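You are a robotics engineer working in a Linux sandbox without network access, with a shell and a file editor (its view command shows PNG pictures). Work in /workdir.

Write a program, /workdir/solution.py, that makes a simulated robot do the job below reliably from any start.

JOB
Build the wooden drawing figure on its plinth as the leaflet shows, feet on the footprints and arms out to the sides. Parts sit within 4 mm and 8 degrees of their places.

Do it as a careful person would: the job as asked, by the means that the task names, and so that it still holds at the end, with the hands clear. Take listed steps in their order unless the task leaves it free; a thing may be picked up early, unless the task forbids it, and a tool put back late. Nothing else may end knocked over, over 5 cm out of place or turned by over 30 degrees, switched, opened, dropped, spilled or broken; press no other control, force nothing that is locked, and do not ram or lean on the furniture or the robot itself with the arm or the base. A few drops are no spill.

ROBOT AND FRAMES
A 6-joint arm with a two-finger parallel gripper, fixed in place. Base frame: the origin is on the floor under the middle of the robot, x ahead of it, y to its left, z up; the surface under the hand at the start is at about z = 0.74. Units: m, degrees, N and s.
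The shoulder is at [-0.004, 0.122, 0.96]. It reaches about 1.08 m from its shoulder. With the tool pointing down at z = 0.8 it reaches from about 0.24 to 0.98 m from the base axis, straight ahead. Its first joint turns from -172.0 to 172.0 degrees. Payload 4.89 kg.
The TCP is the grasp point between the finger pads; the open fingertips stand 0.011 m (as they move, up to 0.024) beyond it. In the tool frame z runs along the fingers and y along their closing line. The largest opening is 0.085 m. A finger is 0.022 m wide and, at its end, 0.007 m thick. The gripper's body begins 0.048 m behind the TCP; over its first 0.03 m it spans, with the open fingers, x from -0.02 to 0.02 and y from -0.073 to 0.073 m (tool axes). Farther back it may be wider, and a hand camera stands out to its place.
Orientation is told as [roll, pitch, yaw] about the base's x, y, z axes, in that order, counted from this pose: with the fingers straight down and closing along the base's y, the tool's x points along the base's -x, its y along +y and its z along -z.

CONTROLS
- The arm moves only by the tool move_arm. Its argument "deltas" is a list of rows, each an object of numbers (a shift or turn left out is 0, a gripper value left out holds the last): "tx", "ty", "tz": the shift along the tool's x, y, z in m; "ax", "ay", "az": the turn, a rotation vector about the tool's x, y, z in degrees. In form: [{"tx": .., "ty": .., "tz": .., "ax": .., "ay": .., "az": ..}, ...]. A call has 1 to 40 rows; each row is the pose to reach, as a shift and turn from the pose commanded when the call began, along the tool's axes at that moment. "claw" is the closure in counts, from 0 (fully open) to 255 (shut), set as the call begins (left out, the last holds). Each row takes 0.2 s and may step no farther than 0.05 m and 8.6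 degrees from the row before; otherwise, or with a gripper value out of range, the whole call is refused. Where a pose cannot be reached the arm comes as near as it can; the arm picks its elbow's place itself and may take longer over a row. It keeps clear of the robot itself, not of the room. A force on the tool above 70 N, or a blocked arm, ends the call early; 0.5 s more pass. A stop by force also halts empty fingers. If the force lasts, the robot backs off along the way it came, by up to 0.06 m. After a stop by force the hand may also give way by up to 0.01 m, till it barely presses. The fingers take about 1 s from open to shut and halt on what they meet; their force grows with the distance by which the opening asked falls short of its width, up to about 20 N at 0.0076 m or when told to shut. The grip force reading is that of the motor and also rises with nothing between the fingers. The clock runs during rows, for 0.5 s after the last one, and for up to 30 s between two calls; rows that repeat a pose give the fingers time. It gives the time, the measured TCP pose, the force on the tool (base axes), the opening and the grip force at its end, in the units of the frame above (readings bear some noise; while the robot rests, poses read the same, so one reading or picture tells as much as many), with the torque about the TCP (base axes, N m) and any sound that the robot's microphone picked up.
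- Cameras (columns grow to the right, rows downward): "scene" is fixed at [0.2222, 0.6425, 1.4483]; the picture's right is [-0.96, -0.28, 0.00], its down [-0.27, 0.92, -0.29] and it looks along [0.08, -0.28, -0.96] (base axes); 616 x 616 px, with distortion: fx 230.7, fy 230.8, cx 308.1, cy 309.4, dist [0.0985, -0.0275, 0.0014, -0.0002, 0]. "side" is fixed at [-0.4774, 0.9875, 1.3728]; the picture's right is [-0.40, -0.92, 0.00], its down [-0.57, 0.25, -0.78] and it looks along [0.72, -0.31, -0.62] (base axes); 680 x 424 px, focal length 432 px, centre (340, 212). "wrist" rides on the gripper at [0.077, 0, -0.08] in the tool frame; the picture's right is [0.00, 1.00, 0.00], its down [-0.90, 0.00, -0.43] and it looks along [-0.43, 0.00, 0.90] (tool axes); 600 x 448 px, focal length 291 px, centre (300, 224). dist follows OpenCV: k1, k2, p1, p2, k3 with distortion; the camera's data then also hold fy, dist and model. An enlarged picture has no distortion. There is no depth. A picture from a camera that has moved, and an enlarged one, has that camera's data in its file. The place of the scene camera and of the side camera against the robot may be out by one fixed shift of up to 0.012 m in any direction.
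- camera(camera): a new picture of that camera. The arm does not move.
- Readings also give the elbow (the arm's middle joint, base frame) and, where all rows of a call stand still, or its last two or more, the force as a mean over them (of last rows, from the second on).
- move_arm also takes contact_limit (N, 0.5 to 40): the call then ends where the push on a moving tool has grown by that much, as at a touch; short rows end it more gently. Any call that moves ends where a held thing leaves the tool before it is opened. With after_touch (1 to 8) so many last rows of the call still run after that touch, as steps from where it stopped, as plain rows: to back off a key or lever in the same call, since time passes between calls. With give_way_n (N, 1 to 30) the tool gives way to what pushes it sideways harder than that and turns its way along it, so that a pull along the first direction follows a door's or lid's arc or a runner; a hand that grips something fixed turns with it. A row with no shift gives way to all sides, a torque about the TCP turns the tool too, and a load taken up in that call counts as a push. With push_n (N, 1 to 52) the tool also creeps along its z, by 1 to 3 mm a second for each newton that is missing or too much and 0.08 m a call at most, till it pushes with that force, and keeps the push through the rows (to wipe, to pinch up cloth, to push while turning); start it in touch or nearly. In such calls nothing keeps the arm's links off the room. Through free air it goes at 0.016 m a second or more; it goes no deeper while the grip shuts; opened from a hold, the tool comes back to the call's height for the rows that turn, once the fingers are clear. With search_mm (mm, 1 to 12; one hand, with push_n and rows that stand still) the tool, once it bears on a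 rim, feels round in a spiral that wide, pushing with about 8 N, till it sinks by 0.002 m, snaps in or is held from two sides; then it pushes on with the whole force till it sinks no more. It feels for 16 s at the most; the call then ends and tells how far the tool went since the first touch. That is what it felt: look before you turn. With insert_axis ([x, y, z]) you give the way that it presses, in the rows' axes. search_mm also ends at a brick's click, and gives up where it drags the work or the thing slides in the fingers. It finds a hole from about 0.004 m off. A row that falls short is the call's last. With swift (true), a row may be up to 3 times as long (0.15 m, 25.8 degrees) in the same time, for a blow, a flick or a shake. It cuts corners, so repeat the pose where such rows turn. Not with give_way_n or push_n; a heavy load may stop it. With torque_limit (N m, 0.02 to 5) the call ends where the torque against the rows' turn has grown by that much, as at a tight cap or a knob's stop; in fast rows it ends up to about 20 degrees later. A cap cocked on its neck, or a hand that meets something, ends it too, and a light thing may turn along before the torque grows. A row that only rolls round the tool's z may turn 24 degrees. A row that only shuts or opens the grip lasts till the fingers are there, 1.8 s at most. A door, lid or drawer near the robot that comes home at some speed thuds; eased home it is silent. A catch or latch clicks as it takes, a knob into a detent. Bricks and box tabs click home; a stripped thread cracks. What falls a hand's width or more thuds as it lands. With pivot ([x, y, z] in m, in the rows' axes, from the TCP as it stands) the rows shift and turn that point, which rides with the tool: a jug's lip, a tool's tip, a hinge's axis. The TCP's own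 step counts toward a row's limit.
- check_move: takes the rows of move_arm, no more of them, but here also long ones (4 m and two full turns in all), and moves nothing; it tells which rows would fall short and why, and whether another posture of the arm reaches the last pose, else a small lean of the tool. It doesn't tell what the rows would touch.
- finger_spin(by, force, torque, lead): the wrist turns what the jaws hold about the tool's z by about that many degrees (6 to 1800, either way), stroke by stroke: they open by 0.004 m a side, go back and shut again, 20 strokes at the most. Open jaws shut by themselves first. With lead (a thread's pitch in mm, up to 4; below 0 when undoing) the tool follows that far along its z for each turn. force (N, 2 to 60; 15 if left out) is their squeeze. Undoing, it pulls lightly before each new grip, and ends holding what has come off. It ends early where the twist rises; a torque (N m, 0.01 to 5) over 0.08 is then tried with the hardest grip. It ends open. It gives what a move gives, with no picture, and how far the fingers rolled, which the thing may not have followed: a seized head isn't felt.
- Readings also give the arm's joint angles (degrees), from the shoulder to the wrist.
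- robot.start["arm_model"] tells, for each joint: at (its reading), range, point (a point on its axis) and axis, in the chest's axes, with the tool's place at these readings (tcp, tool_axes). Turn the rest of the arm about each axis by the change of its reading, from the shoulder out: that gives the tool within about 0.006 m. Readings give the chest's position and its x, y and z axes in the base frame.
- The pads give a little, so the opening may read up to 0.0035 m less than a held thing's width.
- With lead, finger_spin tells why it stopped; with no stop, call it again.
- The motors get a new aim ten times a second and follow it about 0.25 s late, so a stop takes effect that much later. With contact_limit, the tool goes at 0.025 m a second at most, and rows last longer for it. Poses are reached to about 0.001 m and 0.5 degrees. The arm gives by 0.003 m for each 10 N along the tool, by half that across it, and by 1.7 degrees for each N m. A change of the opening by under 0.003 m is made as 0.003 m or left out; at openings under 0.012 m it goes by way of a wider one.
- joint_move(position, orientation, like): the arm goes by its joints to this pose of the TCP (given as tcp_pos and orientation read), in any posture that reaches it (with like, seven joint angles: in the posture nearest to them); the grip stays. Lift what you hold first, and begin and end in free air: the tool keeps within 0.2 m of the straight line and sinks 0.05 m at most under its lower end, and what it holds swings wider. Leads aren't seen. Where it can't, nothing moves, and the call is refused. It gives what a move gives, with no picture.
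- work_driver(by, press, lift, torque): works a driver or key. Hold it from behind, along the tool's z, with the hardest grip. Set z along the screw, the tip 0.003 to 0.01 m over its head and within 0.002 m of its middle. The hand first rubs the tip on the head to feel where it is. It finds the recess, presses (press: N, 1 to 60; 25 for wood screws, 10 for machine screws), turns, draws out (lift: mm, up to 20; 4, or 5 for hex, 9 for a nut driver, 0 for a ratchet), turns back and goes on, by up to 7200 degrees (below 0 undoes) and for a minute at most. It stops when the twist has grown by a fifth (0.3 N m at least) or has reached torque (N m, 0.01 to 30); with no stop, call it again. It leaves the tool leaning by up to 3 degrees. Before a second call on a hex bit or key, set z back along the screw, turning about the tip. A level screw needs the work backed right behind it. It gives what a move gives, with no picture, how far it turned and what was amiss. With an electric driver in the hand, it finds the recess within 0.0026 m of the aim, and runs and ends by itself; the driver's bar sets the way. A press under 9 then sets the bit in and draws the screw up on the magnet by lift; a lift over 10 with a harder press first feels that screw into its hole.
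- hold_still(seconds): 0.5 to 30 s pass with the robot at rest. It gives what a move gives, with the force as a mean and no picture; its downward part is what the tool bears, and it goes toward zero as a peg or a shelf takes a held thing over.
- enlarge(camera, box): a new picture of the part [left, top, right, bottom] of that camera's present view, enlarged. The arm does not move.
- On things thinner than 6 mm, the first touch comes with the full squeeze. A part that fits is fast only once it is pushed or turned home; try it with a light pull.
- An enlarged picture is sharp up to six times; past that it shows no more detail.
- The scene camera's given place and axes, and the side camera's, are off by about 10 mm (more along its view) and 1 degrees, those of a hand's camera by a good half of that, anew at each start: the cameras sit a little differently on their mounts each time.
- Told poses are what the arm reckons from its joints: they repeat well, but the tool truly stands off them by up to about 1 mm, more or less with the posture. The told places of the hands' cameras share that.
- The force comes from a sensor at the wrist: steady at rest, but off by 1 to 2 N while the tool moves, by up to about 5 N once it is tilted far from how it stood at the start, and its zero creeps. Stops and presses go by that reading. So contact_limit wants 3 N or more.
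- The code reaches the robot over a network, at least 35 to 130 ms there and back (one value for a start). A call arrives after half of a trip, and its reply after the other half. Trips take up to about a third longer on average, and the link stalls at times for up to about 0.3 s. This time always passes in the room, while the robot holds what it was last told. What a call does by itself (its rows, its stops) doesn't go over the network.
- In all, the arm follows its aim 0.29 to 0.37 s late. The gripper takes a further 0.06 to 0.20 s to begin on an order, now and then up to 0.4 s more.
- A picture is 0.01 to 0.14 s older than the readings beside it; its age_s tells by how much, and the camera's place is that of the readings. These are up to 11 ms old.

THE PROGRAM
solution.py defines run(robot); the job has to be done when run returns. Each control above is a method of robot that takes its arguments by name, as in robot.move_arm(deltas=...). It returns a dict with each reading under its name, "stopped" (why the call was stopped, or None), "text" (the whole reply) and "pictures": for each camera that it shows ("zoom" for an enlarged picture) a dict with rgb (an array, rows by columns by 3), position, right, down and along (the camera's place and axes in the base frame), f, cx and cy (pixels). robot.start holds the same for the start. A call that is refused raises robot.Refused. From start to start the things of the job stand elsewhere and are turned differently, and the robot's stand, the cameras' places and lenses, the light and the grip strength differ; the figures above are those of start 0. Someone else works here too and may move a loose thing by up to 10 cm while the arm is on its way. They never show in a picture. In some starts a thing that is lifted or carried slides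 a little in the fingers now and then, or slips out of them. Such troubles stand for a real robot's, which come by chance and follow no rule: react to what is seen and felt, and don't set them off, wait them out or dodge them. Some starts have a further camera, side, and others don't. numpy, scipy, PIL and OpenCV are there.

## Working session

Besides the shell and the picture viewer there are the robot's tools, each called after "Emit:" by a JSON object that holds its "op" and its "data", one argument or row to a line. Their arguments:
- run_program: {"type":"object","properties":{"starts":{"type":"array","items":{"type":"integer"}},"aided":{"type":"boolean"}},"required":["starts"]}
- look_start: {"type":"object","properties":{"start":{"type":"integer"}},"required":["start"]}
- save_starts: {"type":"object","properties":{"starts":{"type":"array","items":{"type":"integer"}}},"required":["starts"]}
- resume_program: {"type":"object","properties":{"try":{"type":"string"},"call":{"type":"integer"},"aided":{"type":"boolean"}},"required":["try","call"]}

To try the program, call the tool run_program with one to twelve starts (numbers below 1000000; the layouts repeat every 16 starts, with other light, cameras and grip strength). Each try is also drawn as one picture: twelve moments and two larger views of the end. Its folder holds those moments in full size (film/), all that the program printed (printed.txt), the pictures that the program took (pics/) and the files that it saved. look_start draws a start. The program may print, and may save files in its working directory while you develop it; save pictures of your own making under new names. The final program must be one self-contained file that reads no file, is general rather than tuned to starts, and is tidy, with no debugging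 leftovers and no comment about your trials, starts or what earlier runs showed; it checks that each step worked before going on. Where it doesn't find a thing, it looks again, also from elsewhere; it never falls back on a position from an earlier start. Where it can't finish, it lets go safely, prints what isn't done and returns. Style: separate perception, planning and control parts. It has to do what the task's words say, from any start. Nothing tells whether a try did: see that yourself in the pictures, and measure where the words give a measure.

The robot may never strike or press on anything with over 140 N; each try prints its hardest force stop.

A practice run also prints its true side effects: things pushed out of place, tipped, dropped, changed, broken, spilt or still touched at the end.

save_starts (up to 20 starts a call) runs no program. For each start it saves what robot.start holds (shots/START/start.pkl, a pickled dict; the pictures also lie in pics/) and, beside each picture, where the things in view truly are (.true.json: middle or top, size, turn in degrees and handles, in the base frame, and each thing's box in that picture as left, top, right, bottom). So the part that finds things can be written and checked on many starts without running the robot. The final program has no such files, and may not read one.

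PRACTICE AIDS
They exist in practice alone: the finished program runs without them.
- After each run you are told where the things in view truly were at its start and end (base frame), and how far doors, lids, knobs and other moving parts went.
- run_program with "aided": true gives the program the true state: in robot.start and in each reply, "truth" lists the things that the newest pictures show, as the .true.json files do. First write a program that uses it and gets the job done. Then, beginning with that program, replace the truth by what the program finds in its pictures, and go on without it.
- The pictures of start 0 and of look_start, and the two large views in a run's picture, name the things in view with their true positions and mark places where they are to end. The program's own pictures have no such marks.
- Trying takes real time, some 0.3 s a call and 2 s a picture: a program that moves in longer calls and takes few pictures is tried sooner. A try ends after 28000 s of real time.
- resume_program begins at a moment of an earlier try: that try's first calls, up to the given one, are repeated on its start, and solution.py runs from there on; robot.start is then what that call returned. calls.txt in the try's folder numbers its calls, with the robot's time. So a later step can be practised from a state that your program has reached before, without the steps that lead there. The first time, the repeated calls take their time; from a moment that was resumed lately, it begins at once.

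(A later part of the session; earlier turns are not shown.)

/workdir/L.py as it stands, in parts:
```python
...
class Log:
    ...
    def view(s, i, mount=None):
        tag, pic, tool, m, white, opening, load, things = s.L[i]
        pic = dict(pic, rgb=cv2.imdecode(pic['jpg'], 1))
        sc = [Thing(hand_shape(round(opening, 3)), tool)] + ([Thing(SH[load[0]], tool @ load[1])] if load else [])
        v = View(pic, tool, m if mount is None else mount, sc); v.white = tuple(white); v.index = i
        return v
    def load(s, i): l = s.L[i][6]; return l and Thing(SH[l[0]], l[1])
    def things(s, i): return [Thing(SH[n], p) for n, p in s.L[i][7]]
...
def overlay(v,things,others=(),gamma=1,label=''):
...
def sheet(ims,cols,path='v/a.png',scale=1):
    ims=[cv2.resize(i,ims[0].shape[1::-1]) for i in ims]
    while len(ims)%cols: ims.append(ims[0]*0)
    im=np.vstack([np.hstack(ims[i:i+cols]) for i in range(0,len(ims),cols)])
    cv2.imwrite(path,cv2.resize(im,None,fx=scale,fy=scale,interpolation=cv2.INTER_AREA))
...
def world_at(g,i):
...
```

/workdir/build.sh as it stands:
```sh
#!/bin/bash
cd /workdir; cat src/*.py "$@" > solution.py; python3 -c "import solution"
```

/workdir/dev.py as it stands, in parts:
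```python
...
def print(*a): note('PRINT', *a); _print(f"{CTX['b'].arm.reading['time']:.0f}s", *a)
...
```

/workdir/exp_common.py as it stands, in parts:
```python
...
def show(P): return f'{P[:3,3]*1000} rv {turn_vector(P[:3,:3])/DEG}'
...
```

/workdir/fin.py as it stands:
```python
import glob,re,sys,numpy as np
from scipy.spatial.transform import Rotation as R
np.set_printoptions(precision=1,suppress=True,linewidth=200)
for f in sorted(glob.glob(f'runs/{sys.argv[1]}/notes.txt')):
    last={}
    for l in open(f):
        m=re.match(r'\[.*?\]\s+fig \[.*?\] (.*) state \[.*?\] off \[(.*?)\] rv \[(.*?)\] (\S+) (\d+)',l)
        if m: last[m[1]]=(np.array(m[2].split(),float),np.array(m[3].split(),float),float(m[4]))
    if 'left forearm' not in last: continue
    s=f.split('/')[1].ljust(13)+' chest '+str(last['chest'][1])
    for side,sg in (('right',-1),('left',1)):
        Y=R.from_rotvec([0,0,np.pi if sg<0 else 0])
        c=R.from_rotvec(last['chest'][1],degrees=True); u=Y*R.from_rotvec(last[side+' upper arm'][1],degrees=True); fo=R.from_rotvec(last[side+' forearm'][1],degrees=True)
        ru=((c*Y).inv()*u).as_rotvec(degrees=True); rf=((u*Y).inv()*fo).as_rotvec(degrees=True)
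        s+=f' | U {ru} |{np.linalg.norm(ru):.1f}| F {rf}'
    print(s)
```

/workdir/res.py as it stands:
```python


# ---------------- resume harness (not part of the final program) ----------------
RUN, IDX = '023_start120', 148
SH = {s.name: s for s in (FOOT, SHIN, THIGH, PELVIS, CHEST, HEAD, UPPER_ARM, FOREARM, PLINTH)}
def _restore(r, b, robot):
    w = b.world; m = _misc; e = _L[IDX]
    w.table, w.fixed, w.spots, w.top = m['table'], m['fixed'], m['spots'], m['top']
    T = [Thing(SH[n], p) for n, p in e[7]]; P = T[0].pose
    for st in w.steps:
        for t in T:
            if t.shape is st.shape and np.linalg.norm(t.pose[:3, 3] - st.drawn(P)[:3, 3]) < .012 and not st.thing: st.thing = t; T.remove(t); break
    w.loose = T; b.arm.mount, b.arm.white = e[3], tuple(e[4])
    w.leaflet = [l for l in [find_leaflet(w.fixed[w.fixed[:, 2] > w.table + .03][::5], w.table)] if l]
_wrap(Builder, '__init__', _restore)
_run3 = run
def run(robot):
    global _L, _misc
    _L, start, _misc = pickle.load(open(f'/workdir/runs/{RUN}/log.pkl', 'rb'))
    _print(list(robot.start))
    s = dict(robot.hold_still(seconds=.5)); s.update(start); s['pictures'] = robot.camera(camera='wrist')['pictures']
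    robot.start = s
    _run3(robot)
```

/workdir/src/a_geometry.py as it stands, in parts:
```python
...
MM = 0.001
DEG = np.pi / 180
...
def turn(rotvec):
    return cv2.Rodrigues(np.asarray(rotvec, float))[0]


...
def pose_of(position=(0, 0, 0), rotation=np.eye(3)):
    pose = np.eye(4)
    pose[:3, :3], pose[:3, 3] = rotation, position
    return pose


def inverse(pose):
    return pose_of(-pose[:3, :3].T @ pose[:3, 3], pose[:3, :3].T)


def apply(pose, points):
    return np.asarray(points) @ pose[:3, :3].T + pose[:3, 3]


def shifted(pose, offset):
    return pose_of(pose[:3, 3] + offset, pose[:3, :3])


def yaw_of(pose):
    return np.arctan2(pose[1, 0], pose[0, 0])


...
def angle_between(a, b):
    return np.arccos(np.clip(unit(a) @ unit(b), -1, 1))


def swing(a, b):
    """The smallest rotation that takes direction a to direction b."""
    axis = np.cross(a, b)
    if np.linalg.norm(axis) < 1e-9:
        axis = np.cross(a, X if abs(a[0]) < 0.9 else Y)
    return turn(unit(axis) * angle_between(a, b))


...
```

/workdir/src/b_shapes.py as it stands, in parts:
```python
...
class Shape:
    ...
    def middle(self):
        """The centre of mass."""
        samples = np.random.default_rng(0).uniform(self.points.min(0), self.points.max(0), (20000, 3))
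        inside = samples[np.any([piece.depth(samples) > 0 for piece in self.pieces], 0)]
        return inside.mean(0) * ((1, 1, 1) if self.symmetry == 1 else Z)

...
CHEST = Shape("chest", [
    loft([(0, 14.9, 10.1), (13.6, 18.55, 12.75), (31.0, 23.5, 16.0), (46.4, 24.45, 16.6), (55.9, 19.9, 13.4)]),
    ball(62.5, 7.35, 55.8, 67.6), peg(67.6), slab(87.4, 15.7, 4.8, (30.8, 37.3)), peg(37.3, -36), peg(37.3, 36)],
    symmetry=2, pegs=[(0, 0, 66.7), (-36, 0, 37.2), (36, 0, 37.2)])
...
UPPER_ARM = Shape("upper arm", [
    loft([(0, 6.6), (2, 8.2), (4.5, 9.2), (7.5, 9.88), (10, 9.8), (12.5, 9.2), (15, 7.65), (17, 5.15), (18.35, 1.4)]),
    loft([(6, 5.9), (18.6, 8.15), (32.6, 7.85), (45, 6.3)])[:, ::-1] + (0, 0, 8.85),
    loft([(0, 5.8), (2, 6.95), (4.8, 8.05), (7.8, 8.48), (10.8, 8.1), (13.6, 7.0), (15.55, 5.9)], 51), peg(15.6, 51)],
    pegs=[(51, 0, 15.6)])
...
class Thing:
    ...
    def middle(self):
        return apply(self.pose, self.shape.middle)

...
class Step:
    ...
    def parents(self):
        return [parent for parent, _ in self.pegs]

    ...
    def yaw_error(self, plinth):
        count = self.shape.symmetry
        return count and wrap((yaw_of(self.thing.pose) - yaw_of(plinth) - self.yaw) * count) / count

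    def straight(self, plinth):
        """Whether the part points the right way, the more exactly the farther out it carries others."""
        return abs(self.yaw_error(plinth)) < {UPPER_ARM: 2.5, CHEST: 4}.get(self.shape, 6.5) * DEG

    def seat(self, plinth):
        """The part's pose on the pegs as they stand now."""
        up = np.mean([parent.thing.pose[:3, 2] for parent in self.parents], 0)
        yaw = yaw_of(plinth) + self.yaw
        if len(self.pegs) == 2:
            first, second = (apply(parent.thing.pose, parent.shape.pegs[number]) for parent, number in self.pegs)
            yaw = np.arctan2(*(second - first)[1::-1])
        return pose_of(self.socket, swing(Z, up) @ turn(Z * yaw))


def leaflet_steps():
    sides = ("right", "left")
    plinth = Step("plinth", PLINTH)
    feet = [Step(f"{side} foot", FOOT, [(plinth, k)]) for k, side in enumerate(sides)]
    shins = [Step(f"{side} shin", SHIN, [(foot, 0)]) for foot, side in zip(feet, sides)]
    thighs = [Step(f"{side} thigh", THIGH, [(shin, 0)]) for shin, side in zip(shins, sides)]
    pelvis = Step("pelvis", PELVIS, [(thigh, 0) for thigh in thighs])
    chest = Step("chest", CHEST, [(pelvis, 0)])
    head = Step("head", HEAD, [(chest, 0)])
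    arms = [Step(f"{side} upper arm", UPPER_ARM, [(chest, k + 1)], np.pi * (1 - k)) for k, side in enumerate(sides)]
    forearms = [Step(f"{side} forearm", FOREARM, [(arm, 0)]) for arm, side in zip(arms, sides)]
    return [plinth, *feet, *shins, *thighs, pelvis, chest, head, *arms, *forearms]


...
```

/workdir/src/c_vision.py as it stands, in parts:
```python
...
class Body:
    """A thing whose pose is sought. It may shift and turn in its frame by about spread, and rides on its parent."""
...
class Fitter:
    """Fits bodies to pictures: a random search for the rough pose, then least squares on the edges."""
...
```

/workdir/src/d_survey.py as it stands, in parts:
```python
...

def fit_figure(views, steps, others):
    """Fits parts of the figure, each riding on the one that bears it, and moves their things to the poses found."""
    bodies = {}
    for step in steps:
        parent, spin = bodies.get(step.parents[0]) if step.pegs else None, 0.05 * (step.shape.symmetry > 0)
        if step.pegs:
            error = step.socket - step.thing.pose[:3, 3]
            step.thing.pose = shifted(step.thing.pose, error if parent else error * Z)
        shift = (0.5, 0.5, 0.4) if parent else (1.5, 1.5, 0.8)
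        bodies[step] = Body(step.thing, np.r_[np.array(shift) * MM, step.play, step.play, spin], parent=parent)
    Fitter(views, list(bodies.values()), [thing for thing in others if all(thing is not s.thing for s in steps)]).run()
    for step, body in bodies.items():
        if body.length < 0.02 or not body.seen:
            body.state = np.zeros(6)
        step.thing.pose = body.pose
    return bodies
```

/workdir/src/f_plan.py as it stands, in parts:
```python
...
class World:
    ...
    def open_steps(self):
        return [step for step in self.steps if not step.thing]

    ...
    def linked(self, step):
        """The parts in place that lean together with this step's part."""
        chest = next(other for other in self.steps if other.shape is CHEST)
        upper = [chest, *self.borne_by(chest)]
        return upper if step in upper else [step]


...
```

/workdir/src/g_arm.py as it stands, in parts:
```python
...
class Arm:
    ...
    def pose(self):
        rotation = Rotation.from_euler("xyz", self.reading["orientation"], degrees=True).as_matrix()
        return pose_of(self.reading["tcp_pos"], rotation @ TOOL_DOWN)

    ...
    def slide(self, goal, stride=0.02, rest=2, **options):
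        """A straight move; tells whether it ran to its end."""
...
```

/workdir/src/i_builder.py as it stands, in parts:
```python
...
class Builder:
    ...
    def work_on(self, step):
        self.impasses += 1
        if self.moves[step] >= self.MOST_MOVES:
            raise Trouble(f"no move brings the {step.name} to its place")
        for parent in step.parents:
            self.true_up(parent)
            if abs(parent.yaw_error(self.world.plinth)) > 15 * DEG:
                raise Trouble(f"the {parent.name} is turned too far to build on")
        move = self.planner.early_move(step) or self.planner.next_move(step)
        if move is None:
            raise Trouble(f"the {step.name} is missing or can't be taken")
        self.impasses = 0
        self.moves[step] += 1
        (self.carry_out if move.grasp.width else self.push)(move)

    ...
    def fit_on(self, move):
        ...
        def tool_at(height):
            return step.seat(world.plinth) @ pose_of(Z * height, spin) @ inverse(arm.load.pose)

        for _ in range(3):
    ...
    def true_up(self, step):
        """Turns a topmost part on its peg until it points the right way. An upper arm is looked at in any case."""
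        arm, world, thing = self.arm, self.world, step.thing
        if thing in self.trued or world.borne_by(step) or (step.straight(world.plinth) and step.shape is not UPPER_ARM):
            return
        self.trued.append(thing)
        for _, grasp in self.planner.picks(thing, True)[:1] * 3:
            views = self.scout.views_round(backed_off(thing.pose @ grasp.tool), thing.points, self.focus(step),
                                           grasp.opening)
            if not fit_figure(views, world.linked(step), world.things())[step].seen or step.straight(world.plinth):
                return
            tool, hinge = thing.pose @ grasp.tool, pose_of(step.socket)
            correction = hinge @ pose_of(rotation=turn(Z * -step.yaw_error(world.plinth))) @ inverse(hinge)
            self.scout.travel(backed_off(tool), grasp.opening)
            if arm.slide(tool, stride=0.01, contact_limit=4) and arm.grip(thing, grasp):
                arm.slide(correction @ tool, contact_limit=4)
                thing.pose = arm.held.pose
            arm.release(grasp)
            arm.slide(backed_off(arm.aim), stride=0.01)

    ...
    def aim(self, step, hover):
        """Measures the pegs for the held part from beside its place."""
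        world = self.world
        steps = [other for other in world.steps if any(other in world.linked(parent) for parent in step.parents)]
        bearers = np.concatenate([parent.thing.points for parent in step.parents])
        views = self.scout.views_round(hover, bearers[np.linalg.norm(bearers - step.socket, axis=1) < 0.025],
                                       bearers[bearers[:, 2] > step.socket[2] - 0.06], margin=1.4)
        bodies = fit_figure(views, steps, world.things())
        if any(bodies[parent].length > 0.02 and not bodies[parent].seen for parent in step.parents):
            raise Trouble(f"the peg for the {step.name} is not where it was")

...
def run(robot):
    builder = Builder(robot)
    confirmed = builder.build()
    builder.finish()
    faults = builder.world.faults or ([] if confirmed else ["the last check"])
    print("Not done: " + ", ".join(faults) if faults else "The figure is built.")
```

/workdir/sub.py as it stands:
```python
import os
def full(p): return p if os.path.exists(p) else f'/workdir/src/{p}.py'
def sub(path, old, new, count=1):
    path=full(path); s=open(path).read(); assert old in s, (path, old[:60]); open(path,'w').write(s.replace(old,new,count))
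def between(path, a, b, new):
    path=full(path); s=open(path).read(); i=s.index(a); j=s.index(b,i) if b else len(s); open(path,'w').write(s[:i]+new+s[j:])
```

```bash
cd /workdir && awk -F'[][|]' '$2>625 && $2<745' runs/031_start156/notes.txt | cut -c1-190; cat src/c_vision.py
```

```text
[631|163]   fig [161, 162] chest state [-0.1   0.68  0.65] off [-1.62  0.16  0.73] rv [-0.46  0.53 -0.08] 0.75 268
[631|163]   fig [161, 162] head state [-0.17  0.26 -0.01] off [-1.31  0.76  0.71] rv [-0.08  0.29 -0.07] 0.86 54
[634|164]   held 163 [-0.12  0.76  0.09] rv [ 1.2   0.02 -0.53] 0.89 122
[638|164]   INSERT err [-0.23  0.04 -0.16] dF tool [0.3  0.26 0.31]
[638|164]   release F [ 0.77 -0.59  0.1 ]
[646|166]   fig [164, 165] chest state [ 0.28 -0.68 -0.17] off [-0.94 -0.12 -0.09] rv [-0.32 -0.07 -1.66] 0.63 195
[646|166]   fig [164, 165] head state [ 0.    0.03 -0.11] off [-1.03  0.28 -0.2 ] rv [-0.19 -0.39 -1.65] 0.82 106
[646|166]   fig [164, 165] right upper arm state [-0.29 -0.16  0.03] off [ 1.06 -0.82 -0.11] rv [0.09 5.53 0.4 ] 0.63 421
[646|166] ===== left upper arm [0.3  0.55 0.75] cost 0.64 lean 0 -> 0 w 0.016100000000000003 to [0.27 0.8  0.99]
[660|168]   locate [166, 167] upper arm [ 0.5  -0.09  0.92] [-0.04 -0.18  0.15] 0.86 0.88
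[663|170]   locate [166, 167, 169] upper arm [-0.02  0.03 -0.03] [-0.   -0.    0.05] 0.85 0.88
[668|170]   grip True 0.0156 0.0161 F [-0.71 -0.1   0.06]
[683|172]   fig [170, 171] chest state [0.21 0.45 0.34] off [-1.11  0.35  0.42] rv [-0.22 -0.54  0.1 ] 0.85 258
[683|172]   fig [170, 171] head state [0. 0. 0.] off [-1.74  0.6   0.42] rv [-0.08 -0.85  0.12] 0.0 0
[683|172]   fig [170, 171] right upper arm state [0. 0. 0.] off [ 1.46 -0.42  0.08] rv [-0.1   6.    2.16] 0.0 0
[685|173]   held 172 [ 0.04 -0.18  0.07] rv [ 0.83 -0.13  0.15] 0.84 141
[689|173]   INSERT err [-0.11  0.23 -0.06] dF tool [ 0.09  0.41 -0.83]
[689|173]   release F [-0.71 -0.3   0.19]
[696|175]   fig [173, 174] chest state [-0.25  0.1   0.1 ] off [-1.36  0.24  0.18] rv [-0.26 -0.32 -0.02] 0.76 255
[696|175]   fig [173, 174] head state [0.18 0.16 0.23] off [-1.72  0.78  0.4 ] rv [-0.08 -0.92 -0.01] 0.81 131
[696|175]   fig [173, 174] right upper arm state [0. 0. 0.] off [ 1.56 -0.42 -0.02] rv [-0.05  5.78  2.03] 1.0 5
[696|175]   fig [173, 174] left upper arm state [-0.14 -0.18 -0.02] off [-1.53  0.17  0.36] rv [-1.18  6.42  0.77] 0.71 423
[708|177]   fig [175, 176] chest state [ 0.67 -1.17  0.91] off [-0.05 -0.12  0.99] rv [-0.51 -1.1  -0.66] 0.64 162
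[708|177]   fig [175, 176] head state [-0.11  0.27 -0.14] off [-1.6   0.6   0.83] rv [-0.05 -2.34 -0.65] 0.6 96
[708|177]   fig [175, 176] right upper arm state [-0.25 -0.41  0.16] off [ 0.65 -0.16  0.45] rv [0.94 5.79 0.49] 0.65 404
[708|177]   fig [175, 176] left upper arm state [0. 0. 0.] off [-0.77 -0.19  1.67] rv [-1.4   5.65  0.11] 0.0 0
[708|177] ===== right forearm [0.47 0.66 0.78] cost 3.80 lean 30 -> 24 w 0.009000000000000001 to [0.18 0.88 1.  ]
[720|179]   locate [177, 178] forearm [-1.16  0.5   2.06] [ 0.1  -0.01 -3.91] 1.0 1.0
[724|181]   locate [177, 178, 180] forearm [ 0.04 -0.    0.05] [-0.    0.   -0.07] 0.99 0.96
[729|181]   grip True 0.0083 0.009 F [ 1.54 -0.56  0.54]
[742|183]   fig [181, 182] chest state [0. 0. 0.] off [-0.05 -0.12  0.08] rv [-0.51 -1.1  -0.66] 0.24 101
[742|183]   fig [181, 182] head state [0. 0. 0.] off [-1.33  0.48  0.07] rv [-0.05 -2.34 -0.65] 0.28 40
[742|183]   fig [181, 182] right upper arm state [ 0.51 -1.1   0.45] off [-0.38 -0.21 -0.17] rv [-5.58  1.28  0.8 ] 0.48 382
[742|183]   fig [181, 182] left upper arm state [0. 0. 0.] off [-0.77 -0.19  0.77] rv [-1.4   5.65  0.11] 0.0 0
[744|184]   held 183 [-0.06  0.02 -0.08] rv [0.05 0.03 0.87] 0.77 29
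# ======================================================================================
# Perception, part 1: pictures, and shapes fitted to their outlines
# ======================================================================================

MOUNT_SPREAD = (0.007, 0.007, 0.014, 0.012, 0.012, 0.012)


class View:
    """A wrist picture. mount is the camera's true seat against its told one; screens are the hand and its load."""

    def __init__(self, picture, tool, mount, screens=()):
        self.rgb = picture.get("rgb")
        self.tool, self.mount, self.screens = tool, mount, list(screens)
        self.focal = picture["f"]
        self.centre = np.array([picture["cx"], picture["cy"]]) - 0.5
        self.size = np.array(self.rgb.shape[1::-1])
        self.white = (0.0, 0.0, 0.0)

    @property
    def pose(self):
        return self.tool @ CAMERA_ON_TOOL @ self.mount

    def from_tool(self):
        """The same picture with the tool at the origin, past the bare hand."""
        view = copy.copy(self)
        view.tool, view.screens = np.eye(4), [Thing(self.screens[0].shape, np.eye(4))]
        return view

    def local(self, points):
        pose = self.pose
        return (np.asarray(points) - pose[:3, 3]) @ pose[:3, :3]

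    def project(self, points):
        local = self.local(points)
        return local[..., :2] / np.maximum(local[..., 2:], 0.01) * self.focal + self.centre

    def contains(self, pixels, margin=0):
        return np.all((pixels >= margin) & (pixels <= self.size - 1 - margin), axis=-1)

    def pixel_size(self, point):
        return max(self.local(point)[2], 0.02) / self.focal

    def rays(self, pixels):
        flat = (np.asarray(pixels, float) - self.centre) / self.focal
        return np.concatenate([flat, np.ones_like(flat[..., :1])], -1) @ self.pose[:3, :3].T

    def tones(self, blur):
        """Lightness, yellowness and redness as logarithms, so that shade changes only the first."""
        return self.blurred_tones(max(round(2 * blur) / 2, 0.7), self.white)

    @functools.lru_cache(maxsize=30)
    def blurred_tones(self, blur, white):
        smooth = cv2.GaussianBlur(self.rgb.astype(np.float32), (0, 0), blur)
        red, green, blue = np.moveaxis(np.log(smooth + 8) - np.float32(white), 2, 0)
        return np.dstack([(red + green + blue) / 3, green - blue, red - green])

    @property
    def grain(self):
        """The usual contrast between neighbouring points, as it would be at the lightness of white."""
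        return self.raw_grain / np.exp(np.mean(self.white))

    def raw_grain(self):
        tones = cv2.blur(self.blurred_tones(0.7, (0.0, 0.0, 0.0)), (1, 4))[::5]
        return np.median(contrast(tones[:, 2:], tones[:, :-2]) * np.exp(tones[:, 2:, 0]))

    def sample(self, image, pixels):
        return cv2.remap(image, pixels.astype(np.float32), None, cv2.INTER_LINEAR, borderMode=cv2.BORDER_REPLICATE)

    def silhouette(self, things):
        """The pixels that the things cover. The plinth's disc is left out, since parts may lie on it."""
        mask = np.zeros(self.rgb.shape[:2], np.uint8)
        for thing in things:
            for piece in (piece for piece in thing.shape.pieces if piece.look == "wood"):
                corners = np.round(self.project(apply(thing.pose, piece.points)) * 8).astype(np.int32)
                cv2.fillConvexPoly(mask, cv2.convexHull(corners), 1, shift=3)
        return mask


def woodness(tones):
    """From 0 to 1: how much a tone looks like the figure's pale wood, which is more yellow than red."""
    yellow, red = tones[..., 1], tones[..., 2]
    margins = [(yellow - 0.07) / 0.12, (yellow - red + 0.06) / 0.08, (0.72 - yellow) / 0.1]
    return np.clip(np.minimum.reduce(margins), 0, 1)


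def contrast(inner, outer):
    change = inner - outer
    return np.sqrt(change[..., 0] ** 2 + 6 * change[..., 1] ** 2 + 3 * change[..., 2] ** 2)


def edge_strength(inner, outer, look, grain):
    """From 0 to 1: how much a change of tone looks like the outline of a piece, and not like the picture's grain."""
    if look == "wood":
        noise = 2 * grain * np.exp(-0.5 * (inner + outer)[..., 0])
        size = np.sqrt(np.maximum(contrast(inner, outer) ** 2 - noise ** 2, 0))
    else:
        size = np.maximum((inner - outer)[..., 0] * (1 if look == "light" else -1), 0)
    return size / (size + 0.12)


def plausibility(inner, look):
    return 0.1 + 0.9 * woodness(inner) if look == "wood" else 1.0


def rim(view, corners, spacing):
    """Evenly spaced points on a convex piece's outline, with their outward normals in the picture."""
    pixels = view.project(corners)
    order = cv2.convexHull(pixels.astype(np.float32), returnPoints=False).ravel()
    corners, pixels = corners[order], pixels[order]
    sides = np.roll(pixels, -1, 0) - pixels
    lengths = np.linalg.norm(sides, axis=1) + 1e-9
    normals = sides[:, ::-1] * (1, -1) / lengths[:, None]
    normals *= np.sign(np.sum(normals * (pixels - pixels.mean(0))))
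    ends = np.r_[0, np.cumsum(lengths)]
    along = np.arange(0.5 * spacing, ends[-1], max(spacing, ends[-1] / 1500))
    side = np.searchsorted(ends, along) - 1
    share = ((along - ends[side]) / lengths[side])[:, None]
    return (1 - share) * corners[side] + share * np.roll(corners, -1, 0)[side], normals[side]


def unhidden(view, points, thing, margin, but=None):
    """Which points the thing leaves in sight."""
    free = np.ones(len(points), bool)
    pixels, back = view.project(points), inverse(thing.pose)
    eye, slack = apply(back, view.pose[:3, 3]), max(margin, 0) * view.focal / 0.04
    for piece in thing.shape.pieces:
        corners = view.project(apply(thing.pose, piece.points))
        near = free & np.all((pixels > corners.min(0) - slack) & (pixels < corners.max(0) + slack), 1)
        if piece is not but and near.any():
            free[near] = ~piece.hides(eye, apply(back, points[near]), margin)
    return free


def outline(view, thing, others, spacing):
    """The thing's visible outline: points, picture normals and the looks of their pieces."""
    found = []
    for piece in thing.shape.pieces:
        points, normals = rim(view, apply(thing.pose, piece.points), spacing)
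        keep = view.contains(view.project(points), 5)
        keep[keep] = unhidden(view, points[keep], thing, -0.1 * MM, piece)
        found.append((points[keep], normals[keep], np.full(keep.sum(), piece.look, object)))
    points, normals, looks = (np.concatenate(column) for column in zip(*found))
    keep = np.ones(len(points), bool)
    for other, margin in [(o, 1.2 * MM) for o in view.screens] + [(o, -0.1 * MM) for o in others]:
        if other is not thing and keep.any():
            keep[keep] = unhidden(view, points[keep], other, margin)
    return points[keep], normals[keep], looks[keep]


def find_edges(view, pixels, normals, looks, reach):
    """Edges along each normal within reach (pixels): their offsets and their weights."""
    stride = max(1.0, reach / 10)
    steps = np.arange(-int(reach / stride) - 5, int(reach / stride) + 3) * stride
    lines = pixels[:, None] + normals[:, None] * steps[:, None]
    across = normals[:, None, ::-1] * (-1.5, 1.5) * stride
    tones = sum(view.sample(view.tones(0.6 * stride), lines + k * across) for k in (-1, 0, 1)) / 3
    strength, likely = np.zeros((2, len(pixels), len(steps) - 4))
    for look in set(looks):
        these = tones[looks == look]
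        strength[looks == look] = edge_strength(these[:, 2:-2], these[:, 4:], look, view.grain)
        likely[looks == look] = plausibility(these[:, :-4], look)
    before, here, after = strength[:, :-2], strength[:, 1:-1], strength[:, 2:]
    shift = np.clip(0.5 * (after - before) / (2 * here - before - after + 1e-9), -0.5, 0.5)
    weights = np.where((here > before) & (here >= after), np.maximum(here - 0.15, 0) / 0.85, 0)
    return steps[4:-2] + shift * stride, weights * likely[:, 1:-1]


def motion_rows(points, direction, frame):
    """How a small shift and turn of the frame moves each point along its direction."""
    axes = frame[:3, :3]
    return np.c_[direction @ axes, np.cross(points - frame[:3, 3], direction) @ axes]


def picture_slopes(view, points, normals):
    """The directions in which a point's motion shows along a picture normal, in metres at the point."""
    local = view.local(points)
    return np.c_[normals, -np.sum(normals * local[:, :2], 1) / local[:, 2]] @ view.pose[:3, :3].T


class Body:
    """A thing whose pose is sought. It may shift and turn in its frame by about spread, and rides on its parent."""

    def __init__(self, thing, spread, frame=None, parent=None):
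        self.start, self.parent = thing.pose, parent
        self.thing = Thing(thing.shape, thing.pose)
        self.frame = pose_of(thing.pose[:3, 3]) if frame is None else frame
        self.spread = np.maximum(np.asarray(spread, float), 1e-6)
        self.state = np.zeros(6)
        self.length = 0.0  # of its outline, as far as that is in sight
        self.support = self.presence = 0.0  # the shares of that outline that meet an edge closely, and roughly

    @property
    def seen(self):
        return self.presence > 0.72

    @property
    def carried(self):
        return np.eye(4) if self.parent is None else self.parent.motion

    @property
    def motion(self):
        return self.carried @ self.frame @ pose_of(self.state[:3], turn(self.state[3:])) @ inverse(self.frame)

    @property
    def pose(self):
        return self.motion @ self.start

    @property
    def frame_now(self):
        return self.carried @ self.frame @ pose_of(self.state[:3])


class Fitter:
    """Fits bodies to pictures: a random search for the rough pose, then least squares on the edges."""

    def __init__(self, views, bodies, others=()):
        self.views, self.bodies = views, bodies
        self.things = [body.thing for body in bodies] + list(others)
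        self.random = np.random.default_rng(0)

    def outlines(self, body, spacing):
        for each in self.bodies:
            each.thing.pose = each.pose
        for view in self.views:
            scale = view.pixel_size(body.thing.pose[:3, 3])
            points, normals, looks = outline(view, body.thing, self.things, max(2.0, spacing / scale))
            if len(points):
                yield view, scale, points, normals, looks, max(2.0 * scale, spacing)

    def sweep(self, body, share, grain):
        """Tries many poses round the present one and keeps the one whose outline meets most edges."""
        tries = np.r_[[np.zeros(6)], self.random.normal(size=(500, 6)) * body.spread * share]
        score = -0.5 * np.sum(((body.state + tries) / body.spread) ** 2, 1)
        stiff = [each for each in self.bodies if each.parent is body and each.spread[3] < body.spread[3] / 2]
        for view, scale, points, normals, looks, _ in (found for each in [body, *stiff]
                                                       for found in self.outlines(each, 2.5 * MM)):
            flows = [motion_rows(points, picture_slopes(view, points, np.tile(axis, (len(points), 1))),
                                 body.frame_now) * (view.focal / view.local(points)[:, 2:]) for axis in np.eye(2)]
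            pixels = view.project(points) + np.stack([tries @ flow.T for flow in flows], -1)
            span = max(1.0, grain / scale)
            inner, outer = (view.sample(view.tones(0.6 * span), pixels + k * span * normals) for k in (-1, 1))
            for look in set(looks):
                these = looks == look
                score += 3 * np.sum(edge_strength(inner[:, these], outer[:, these], look, view.grain)
                                    * plausibility(inner[:, these], look), 1)
        body.state = body.state + tries[score.argmax()]

    def measure(self, reach, with_mount):
        """For all outline points: motion rows, edge offsets (m), edge weights, owner, length and pixel size."""
        found = []
        for index, body in enumerate(self.bodies):
            for view, scale, points, normals, looks, spacing in self.outlines(body, 0.7 * MM):
                offsets, weights = find_edges(view, view.project(points), normals, looks, max(3, reach / scale))
                best = np.argsort(-weights, 1)[:, :4]
                slopes = picture_slopes(view, points, normals)
                rows = np.zeros((len(points), len(self.bodies) + 1, 6))
                link = body
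                while link is not None:
                    rows[:, self.bodies.index(link)] = motion_rows(points, slopes, link.frame_now)
                    link = link.parent
                rows[:, -1] = -motion_rows(points, slopes, view.pose) * with_mount
                sizes = view.local(points)[:, 2] / view.focal
                found.append((rows.reshape(len(points), -1), np.take_along_axis(offsets, best, 1) * sizes[:, None],
                              np.take_along_axis(weights, best, 1), np.full(len(points), index),
                              np.full(len(points), spacing), sizes))
        return [np.concatenate(column) for column in zip(*found)]

    def refine(self, reach, mount_state=None):
        """One round of least squares, in which each outline point draws toward the edges near it."""
        found = self.measure(reach, mount_state is not None)
        if not found:
            return np.zeros(6)
        rows, offsets, weights, owner, lengths, sizes = found
        state = np.concatenate([body.state for body in self.bodies] + [np.zeros(6) if mount_state is None
                                                                        else mount_state])
        prior = 1 / np.concatenate([body.spread for body in self.bodies] + [MOUNT_SPREAD]) ** 2
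        finest = np.maximum(0.15 * MM, 0.6 * sizes)
        step = np.zeros(len(state))
        for width in np.geomspace(0.5 * reach, 0.2 * reach, 8):
            width = np.maximum(width, finest)
            pull = weights * np.exp(-0.5 * ((offsets - (rows @ step)[:, None]) / width[:, None]) ** 2)
            total = pull.sum(1)
            aim = np.sum(pull * offsets, 1) / (total + 1e-9)
            trust = total / (total + 0.15) * lengths / (6 * MM) / np.maximum(0.5 * width, 1.5 * finest) ** 2
            normal = rows.T @ (trust[:, None] * rows) + np.diag(prior)
            step = np.linalg.solve(normal, rows.T @ (trust * aim) - prior * state)
        misses = np.abs(offsets - (rows @ step)[:, None]) / np.maximum(0.3 * MM, sizes)[:, None]
        closely, roughly = (np.clip(np.max(weights * (misses < most), 1) / 0.25, 0, 1) * lengths for most in (1, 2.5))
        for index, body in enumerate(self.bodies):
            body.state = body.state + step[6 * index:6 * index + 6]
            body.length = lengths[owner == index].sum()
            body.support = closely[owner == index].sum() / (body.length + 1e-6)
            body.presence = roughly[owner == index].sum() / (body.length + 1e-6)
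        return step[-6:]

    def run(self):
        for body in self.bodies:
            lever = np.linalg.norm(apply(body.start, body.thing.shape.points) - body.frame[:3, 3], axis=1).max()
            size = max(body.spread[:3].max(), 0.6 * lever * body.spread[3:].max())
            share = 1.0
            while share * size > 0.9 * MM:
                self.sweep(body, share, np.clip(0.4 * share * size, 0.6 * MM, 2.5 * MM))
                share *= 0.5
        for reach in (2.0, 1.2, 0.8):
            self.refine(reach * MM)
        return self.bodies


def fit(views, thing, spread, frame=None, others=()):
    return Fitter(views, [Body(thing, spread, frame)], [other for other in others if other is not thing]).run()[0]


def calibrate(views, plinth):
    """Finds the wrist camera's true seat and the plinth's pose from several views of the plinth."""
    body = Body(plinth, [0.02, 0.02, 0.01, 0, 0, 0.3])
    fitter, state = Fitter(views, [body]), np.zeros(6)
    for reach in (14, 12, 9, 6, 4, 2, 1.2, 0.8):
        for view in views:
            view.mount = pose_of(state[:3], turn(state[3:]))
        state = state + fitter.refine(reach * MM, state)
    return pose_of(state[:3], turn(state[3:])), body
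```

```bash
cd /workdir && cat > q.py <<'E'
from L import *
g=Log('031_start156')
print([ (i,g.L[i][0]) for i in range(174,186)])
T=g.things(183)
ims=[overlay(g.view(i),[t for t in g.things(j) if t.middle[2]>.96],label=f'{i}/{j}') for i,j in ((181,181),(182,181),(175,177),(181,183),(182,183),(183,183))]
sheet(ims,3)
E
python3 q.py
```

```text
[(174, 'views_from/views_round/fit_on'), (175, 'views_from/views_round/true_up'), (176, 'views_from/views_round/true_up'), (177, 'views_from/views_round/take'), (178, 'views_from/views_round/take'), (179, 'take/carry_out/work_on'), (180, 'take/carry_out/work_on'), (181, 'views_from/views_round/aim'), (182, 'views_from/views_round/aim'), (183, 'check_grasp/fit_on/carry_out'), (184, 'views_from/views_round/fit_on'), (185, 'views_from/views_round/fit_on')]
```

View /workdir/v/a.png

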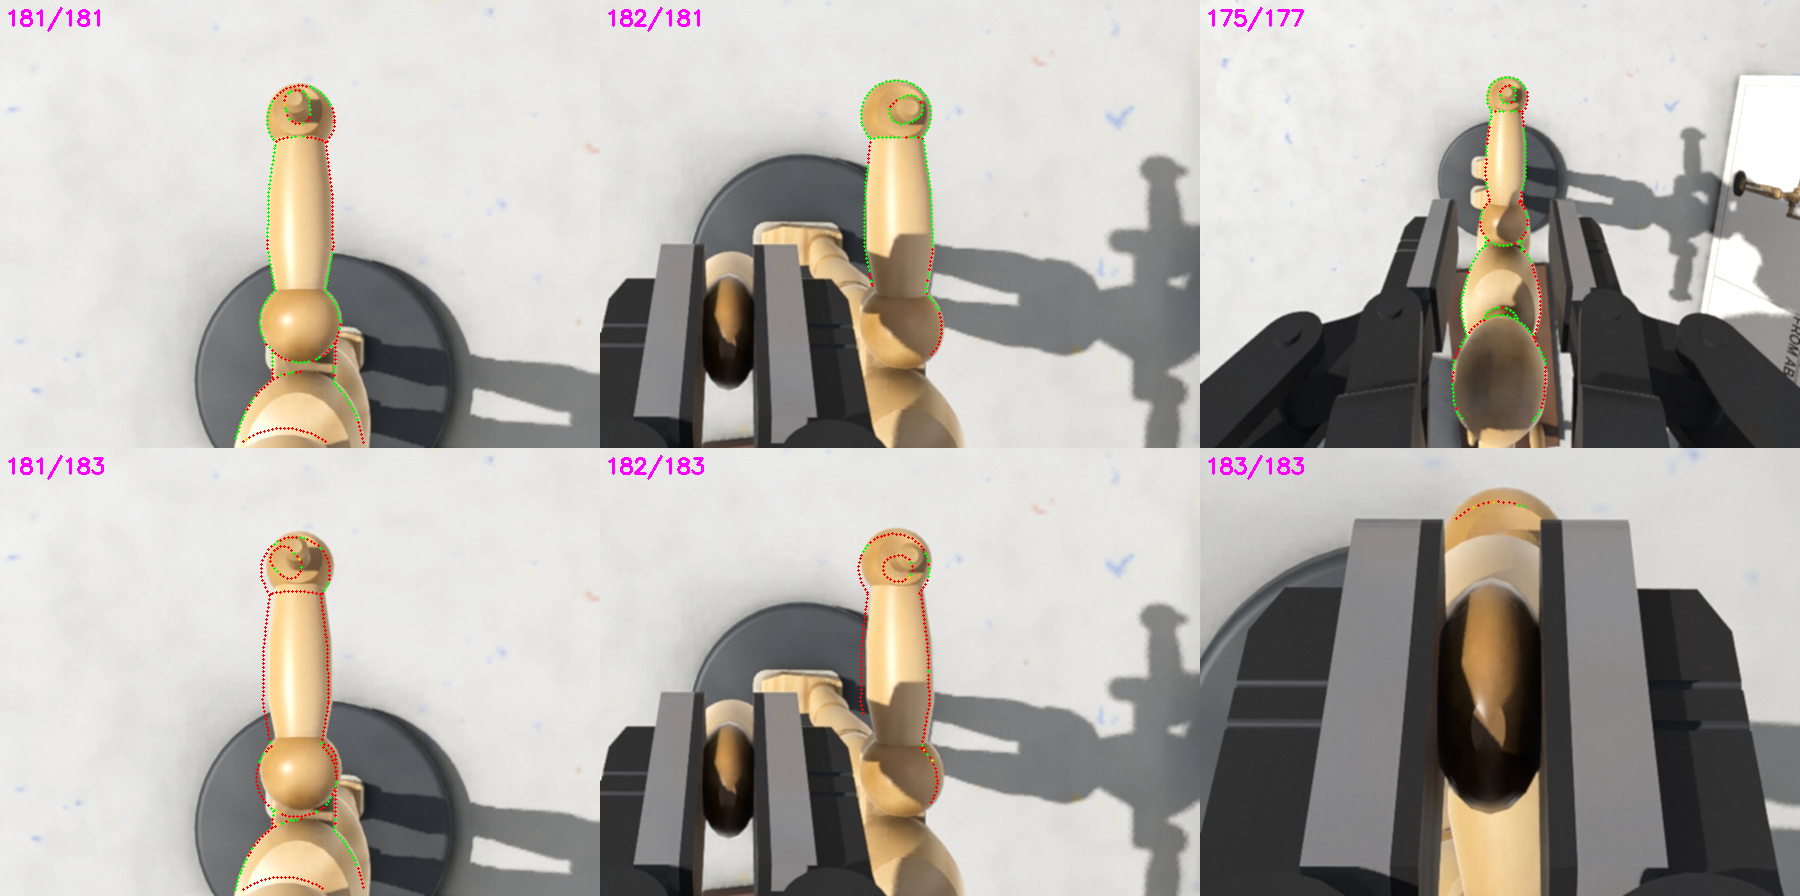

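```bash
cd /workdir && python3 - <<'E'
from sub import *
between('d_survey','def fit_figure(',None,'''def figure_bodies(steps):
    """Bodies for parts of the figure, each riding on the one that bears it."""
    bodies = {}
    for step in steps:
        parent, spin = bodies.get(step.parents[0]) if step.pegs else None, 0.05 * (step.shape.symmetry > 0)
        if step.pegs:
            error = step.socket - step.thing.pose[:3, 3]
            step.thing.pose = shifted(step.thing.pose, error if parent else error * Z)
        shift = (0.5, 0.5, 0.4) if parent else (1.5, 1.5, 0.8)
        bodies[step] = Body(step.thing, np.r_[np.array(shift) * MM, step.play, step.play, spin], parent=parent)
    return list(bodies.values())


def fit_figure(views, steps, others):
    """Fits parts of the figure, from where they were and after a wider search, and moves those that show."""
    others = [thing for thing in others if all(thing is not step.thing for step in steps)]
    fits = [Fitter(views, figure_bodies(steps), others).run(search) for search in (False, True)]
    bodies = dict(zip(steps, max(fits, key=lambda some: sum((body.support + body.presence - 1) * body.length
                                                            for body in some))))
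    poses = {step: body.pose for step, body in bodies.items() if body.length > 0.02 and body.seen}
    for step, body in bodies.items():
        if step not in poses:
            body.state = np.zeros(6)
        step.thing.pose = poses.get(step, body.pose)
    return bodies


''')
sub('c_vision','''    def run(self):
        for body in self.bodies:
''','''    def run(self, search=True):
        for body in self.bodies if search else ():
''')
E
cat > e8.py <<'E'
from L import *
part=int(sys.argv[1])
for f in sorted(glob.glob('runs/0[23]*/log.pkl'))[part::2]:
    r=f.split('/')[1]
    if r[:3] in('024','020','025'): continue
    g=Log(r)
    for i,l in enumerate(g.L[:-2]):
        if l[0].endswith('/aim') and not g.L[i-1][0].endswith('/aim'):
            w=world_at(g,i)
            if not w.open_steps: continue
            step=w.open_steps[0]
            if not all(p.thing for p in step.parents): continue
            views=[g.view(j) for j in (i,i+1) if g.L[j][0].endswith('/aim')]
            steps=[o for o in w.steps if any(o in w.linked(p) for p in step.parents)]
            others=[t for t in w.things() if all(t is not s.thing for s in steps)]
            out=[]
            for search in (False,True):
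                B=dict(zip(steps,Fitter(views,figure_bodies(steps),others).run(search)))
                peg=np.mean([apply(B[p].pose,p.shape.pegs[n]+(0,0,.009)) for p,n in step.pegs],0)
                out.append((peg,sum((b.support+b.presence-1)*b.length for b in B.values())*1000,min(B[p].support for p in step.parents),min(B[p].presence for p in step.parents),min(B[p].length for p in step.parents)*1000))
            d=(out[0][0]-out[1][0])*1000
            print(r,i,step.name.replace(' ','_'),'%.2f %.2f'%(np.linalg.norm(d[:2]),d[2]),' '.join('%.0f %.2f %.2f %.0f'%o[1:] for o in out),flush=True)
E
cat two.sh; (python3 e8.py 0 > o1.txt 2>&1 & python3 e8.py 1 > o2.txt 2>&1; wait); cat o1.txt o2.txt | wc -l;  cat o1.txt o2.txt | awk '$4>0.35 || ($7<0.62 && $11<0.62)'
```

```text
#!/bin/bash
export OMP_NUM_THREADS=1; s=$1; shift
python3 $s 0 "$@" > o1.txt 2>&1 & python3 $s 1 "$@" > o2.txt 2>&1; wait; cat o1.txt o2.txt
389
031_start156 181 right_forearm 1.72 2.18 345 0.73 0.99 382 66 0.47 0.74 382
```

```bash
cd /workdir && python3 - <<'E'
from sub import *
between('b_shapes','    def straight(self','def leaflet_steps','''    def straight(self, plinth):
        """Whether the part stands on its peg as it should and points the right way. An upper arm hangs a little."""
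        most_lean, most_turn = {UPPER_ARM: (7.7, 2.5), CHEST: (4.5, 4)}.get(self.shape, (4.5, 6.5))
        return (angle_between(self.thing.pose[:3, 2], self.peg_axis) < most_lean * DEG
                and abs(self.yaw_error(plinth)) < most_turn * DEG)

    def seat(self, plinth):
        """The part's pose on the pegs as they stand now."""
        if len(self.pegs) == 1:
            return self.seat_at(yaw_of(plinth) + self.yaw)
        first, second = (apply(parent.thing.pose, parent.shape.pegs[number]) for parent, number in self.pegs)
        return self.seat_at(np.arctan2(*(second - first)[1::-1]))

    def seat_at(self, yaw):
        return pose_of(self.socket, swing(Z, self.peg_axis) @ turn(Z * yaw))


''')
sub('b_shapes','''    @property
    def play(self):''','''    @property
    def peg_axis(self):
        return np.mean([parent.thing.pose[:3, 2] for parent in self.parents], 0)

    @property
    def overshoot(self):
        """How far past its seat the part is taken: an upper arm that is let go early hangs askew on its peg."""
        return 1.2 * MM if self.shape is UPPER_ARM else 0.0

    @property
    def play(self):''')
sub('i_builder','''            return step.seat(world.plinth) @ pose_of(Z * height, spin) @ inverse(arm.load.pose)
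''','''            return step.seat(world.plinth) @ pose_of(Z * (height - step.overshoot), spin) @ inverse(arm.load.pose)
''')
sub('i_builder','''        for parent in step.parents:
            self.true_up(parent)
            if abs(parent.yaw_error(self.world.plinth)) > 15 * DEG:
''','''        for other in self.world.steps[1:] * 2:
            if other.thing and other.shape is step.parents[0].shape:
                self.true_up(other)
        for parent in step.parents:
            if abs(parent.yaw_error(self.world.plinth)) > 15 * DEG:
''')
sub('i_builder','''        """Turns a topmost part on its peg until it points the right way. An upper arm is looked at in any case."""''','''        """Sets a topmost part straight on its peg if it is not. An upper arm is looked at in any case."""''')
sub('i_builder','''            tool, hinge = thing.pose @ grasp.tool, pose_of(step.socket)
            correction = hinge @ pose_of(rotation=turn(Z * -step.yaw_error(world.plinth))) @ inverse(hinge)
''','''            self.trued = [thing]  # the others may turn with it
            tool, seat = thing.pose @ grasp.tool, step.seat_at(yaw_of(thing.pose) - step.yaw_error(world.plinth))
''')
sub('i_builder','''                arm.slide(correction @ tool, contact_limit=4)
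''','''                arm.slide(shifted(seat, Z * -step.overshoot) @ grasp.tool, contact_limit=4)
''')
sub('i_builder','''        if any(bodies[parent].length > 0.02 and not bodies[parent].seen for parent in step.parents):
''','''        if any(body.length > 0.02 and not (body.seen and body.support > 0.5) for body in map(bodies.get, step.parents)):
''')
E
grep -n "def true_up" -A22 src/i_builder.py; awk '$2>705 && $2<722' runs/031_start154/calls.txt;  awk '$2>1080 && $2<1092' runs/031_start154/calls.txt; tail -12 runs/031_start154/calls.txt
```

```text
164:    def true_up(self, step):
165-        """Sets a topmost part straight on its peg if it is not. An upper arm is looked at in any case."""
166-        arm, world, thing = self.arm, self.world, step.thing
167-        if thing in self.trued or world.borne_by(step) or (step.straight(world.plinth) and step.shape is not UPPER_ARM):
168-            return
169-        self.trued.append(thing)
170-        for _, grasp in self.planner.picks(thing, True)[:1] * 3:
171-            views = self.scout.views_round(backed_off(thing.pose @ grasp.tool), thing.points, self.focus(step),
172-                                           grasp.opening)
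173-            if not fit_figure(views, world.linked(step), world.things())[step].seen or step.straight(world.plinth):
174-                return
175-            self.trued = [thing]  # the others may turn with it
176-            tool, seat = thing.pose @ grasp.tool, step.seat_at(yaw_of(thing.pose) - step.yaw_error(world.plinth))
177-            self.scout.travel(backed_off(tool), grasp.opening)
178-            if arm.slide(tool, stride=0.01, contact_limit=4) and arm.grip(thing, grasp):
179-                arm.slide(shifted(seat, Z * -step.overshoot) @ grasp.tool, contact_limit=4)
180-                thing.pose = arm.held.pose
181-            arm.release(grasp)
182-            arm.slide(backed_off(arm.aim), stride=0.01)
183-
184-    def focus(self, step):
185-        """The points that a close picture of a part in place should take in."""
186-        steps = self.world.linked(step) if step.shape in (UPPER_ARM, FOREARM) else [step]
383 706.6 s move_arm
384 709.0 s move_arm
385 710.8 s move_arm
386 710.9 s enlarge
387 712.9 s move_arm
388 713.0 s enlarge
389 718.1 s move_arm
390 718.2 s enlarge
391 720.0 s move_arm
392 720.1 s enlarge
561 1082.2 s move_arm
562 1082.2 s enlarge
563 1085.7 s move_arm
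564 1085.8 s enlarge
565 1087.6 s move_arm
566 1087.7 s enlarge
567 1089.6 s move_arm
728 1446.6 s move_arm
729 1446.7 s enlarge
730 1448.5 s move_arm
731 1448.5 s enlarge
732 1454.3 s move_arm
733 1454.4 s enlarge
734 1457.0 s move_arm
735 1457.1 s enlarge
736 1459.7 s move_arm
737 1459.8 s enlarge
738 1462.7 s move_arm
739 1465.1 s move_arm
```

```bash
cd /workdir && sed -i "s/^RUN, IDX = .*/RUN, IDX = '031_start154', 174/" res.py && sed -i "/_print(list(robot.start))/d" res.py && ./build.sh dev.py res.py
```

```text
(no output)
```

Emit:
{"op": "resume_program", "data": {
  "try": "031_start154",
  "call": 388
}}

```text
start 154: the program ran to its end; ended at 1144 s after 206 calls; force stops 0; side effects: none; picture: runs/032_start154/film.png
truly, at the start (base frame, m): wooden foot middle [0.28, 0.806, 0.757], turned -57.0 degrees; wooden foot middle [0.014, 0.888, 0.757], turned 4.0 degrees; wooden shin middle [0.424, 0.64, 0.775], turned -95.0 degrees; wooden shin middle [0.356, 0.472, 0.775], turned 21.0 degrees; wooden thigh middle [0.084, 0.809, 0.779], turned 137.0 degrees; wooden thigh middle [0.424, 0.455, 0.779], turned 40.0 degrees; wooden pelvis middle [0.14, 0.972, 0.767], turned 88.0 degrees; wooden chest middle [0.215, 0.875, 0.779], turned 58.0 degrees; wooden head middle [0.357, 0.723, 0.76], turned -56.0 degrees; wooden upper arm middle [0.131, 0.553, 0.753], turned -145.0 degrees; wooden upper arm middle [0.1, 0.476, 0.753], turned -39.0 degrees; wooden forearm middle [0.356, 0.55, 0.787], turned -45.0 degrees; wooden forearm middle [0.435, 0.555, 0.787], turned -45.0 degrees; figure plinth middle [0.201, 0.71, 0.755], turned -45.0 degrees; peg board middle [0.358, 0.589, 0.751], turned -45.0 degrees
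truly, at the end (base frame, m): wooden foot middle [0.189, 0.72, 0.777], turned -45.0 degrees; wooden foot middle [0.211, 0.698, 0.777], turned -44.0 degrees; wooden shin middle [0.218, 0.705, 0.818], turned -110.0 degrees; wooden shin middle [0.196, 0.727, 0.818], turned 24.0 degrees; wooden thigh middle [0.218, 0.705, 0.882], turned -132.0 degrees; wooden thigh middle [0.196, 0.727, 0.882], turned -4.0 degrees; wooden pelvis middle [0.207, 0.716, 0.938], turned 135.0 degrees; wooden chest middle [0.207, 0.716, 0.993], turned 136.0 degrees; wooden head middle [0.207, 0.717, 1.042], turned -116.0 degrees; wooden upper arm middle [0.251, 0.673, 1.002], turned -45.0 degrees; wooden upper arm middle [0.163, 0.759, 1.002], turned 135.0 degrees; wooden forearm middle [0.141, 0.781, 1.036], turned 137.0 degrees; wooden forearm middle [0.273, 0.652, 1.036], turned 136.0 degrees
795s Trouble: the upper arm slipped out of the fingers.
1144s The figure is built.
```

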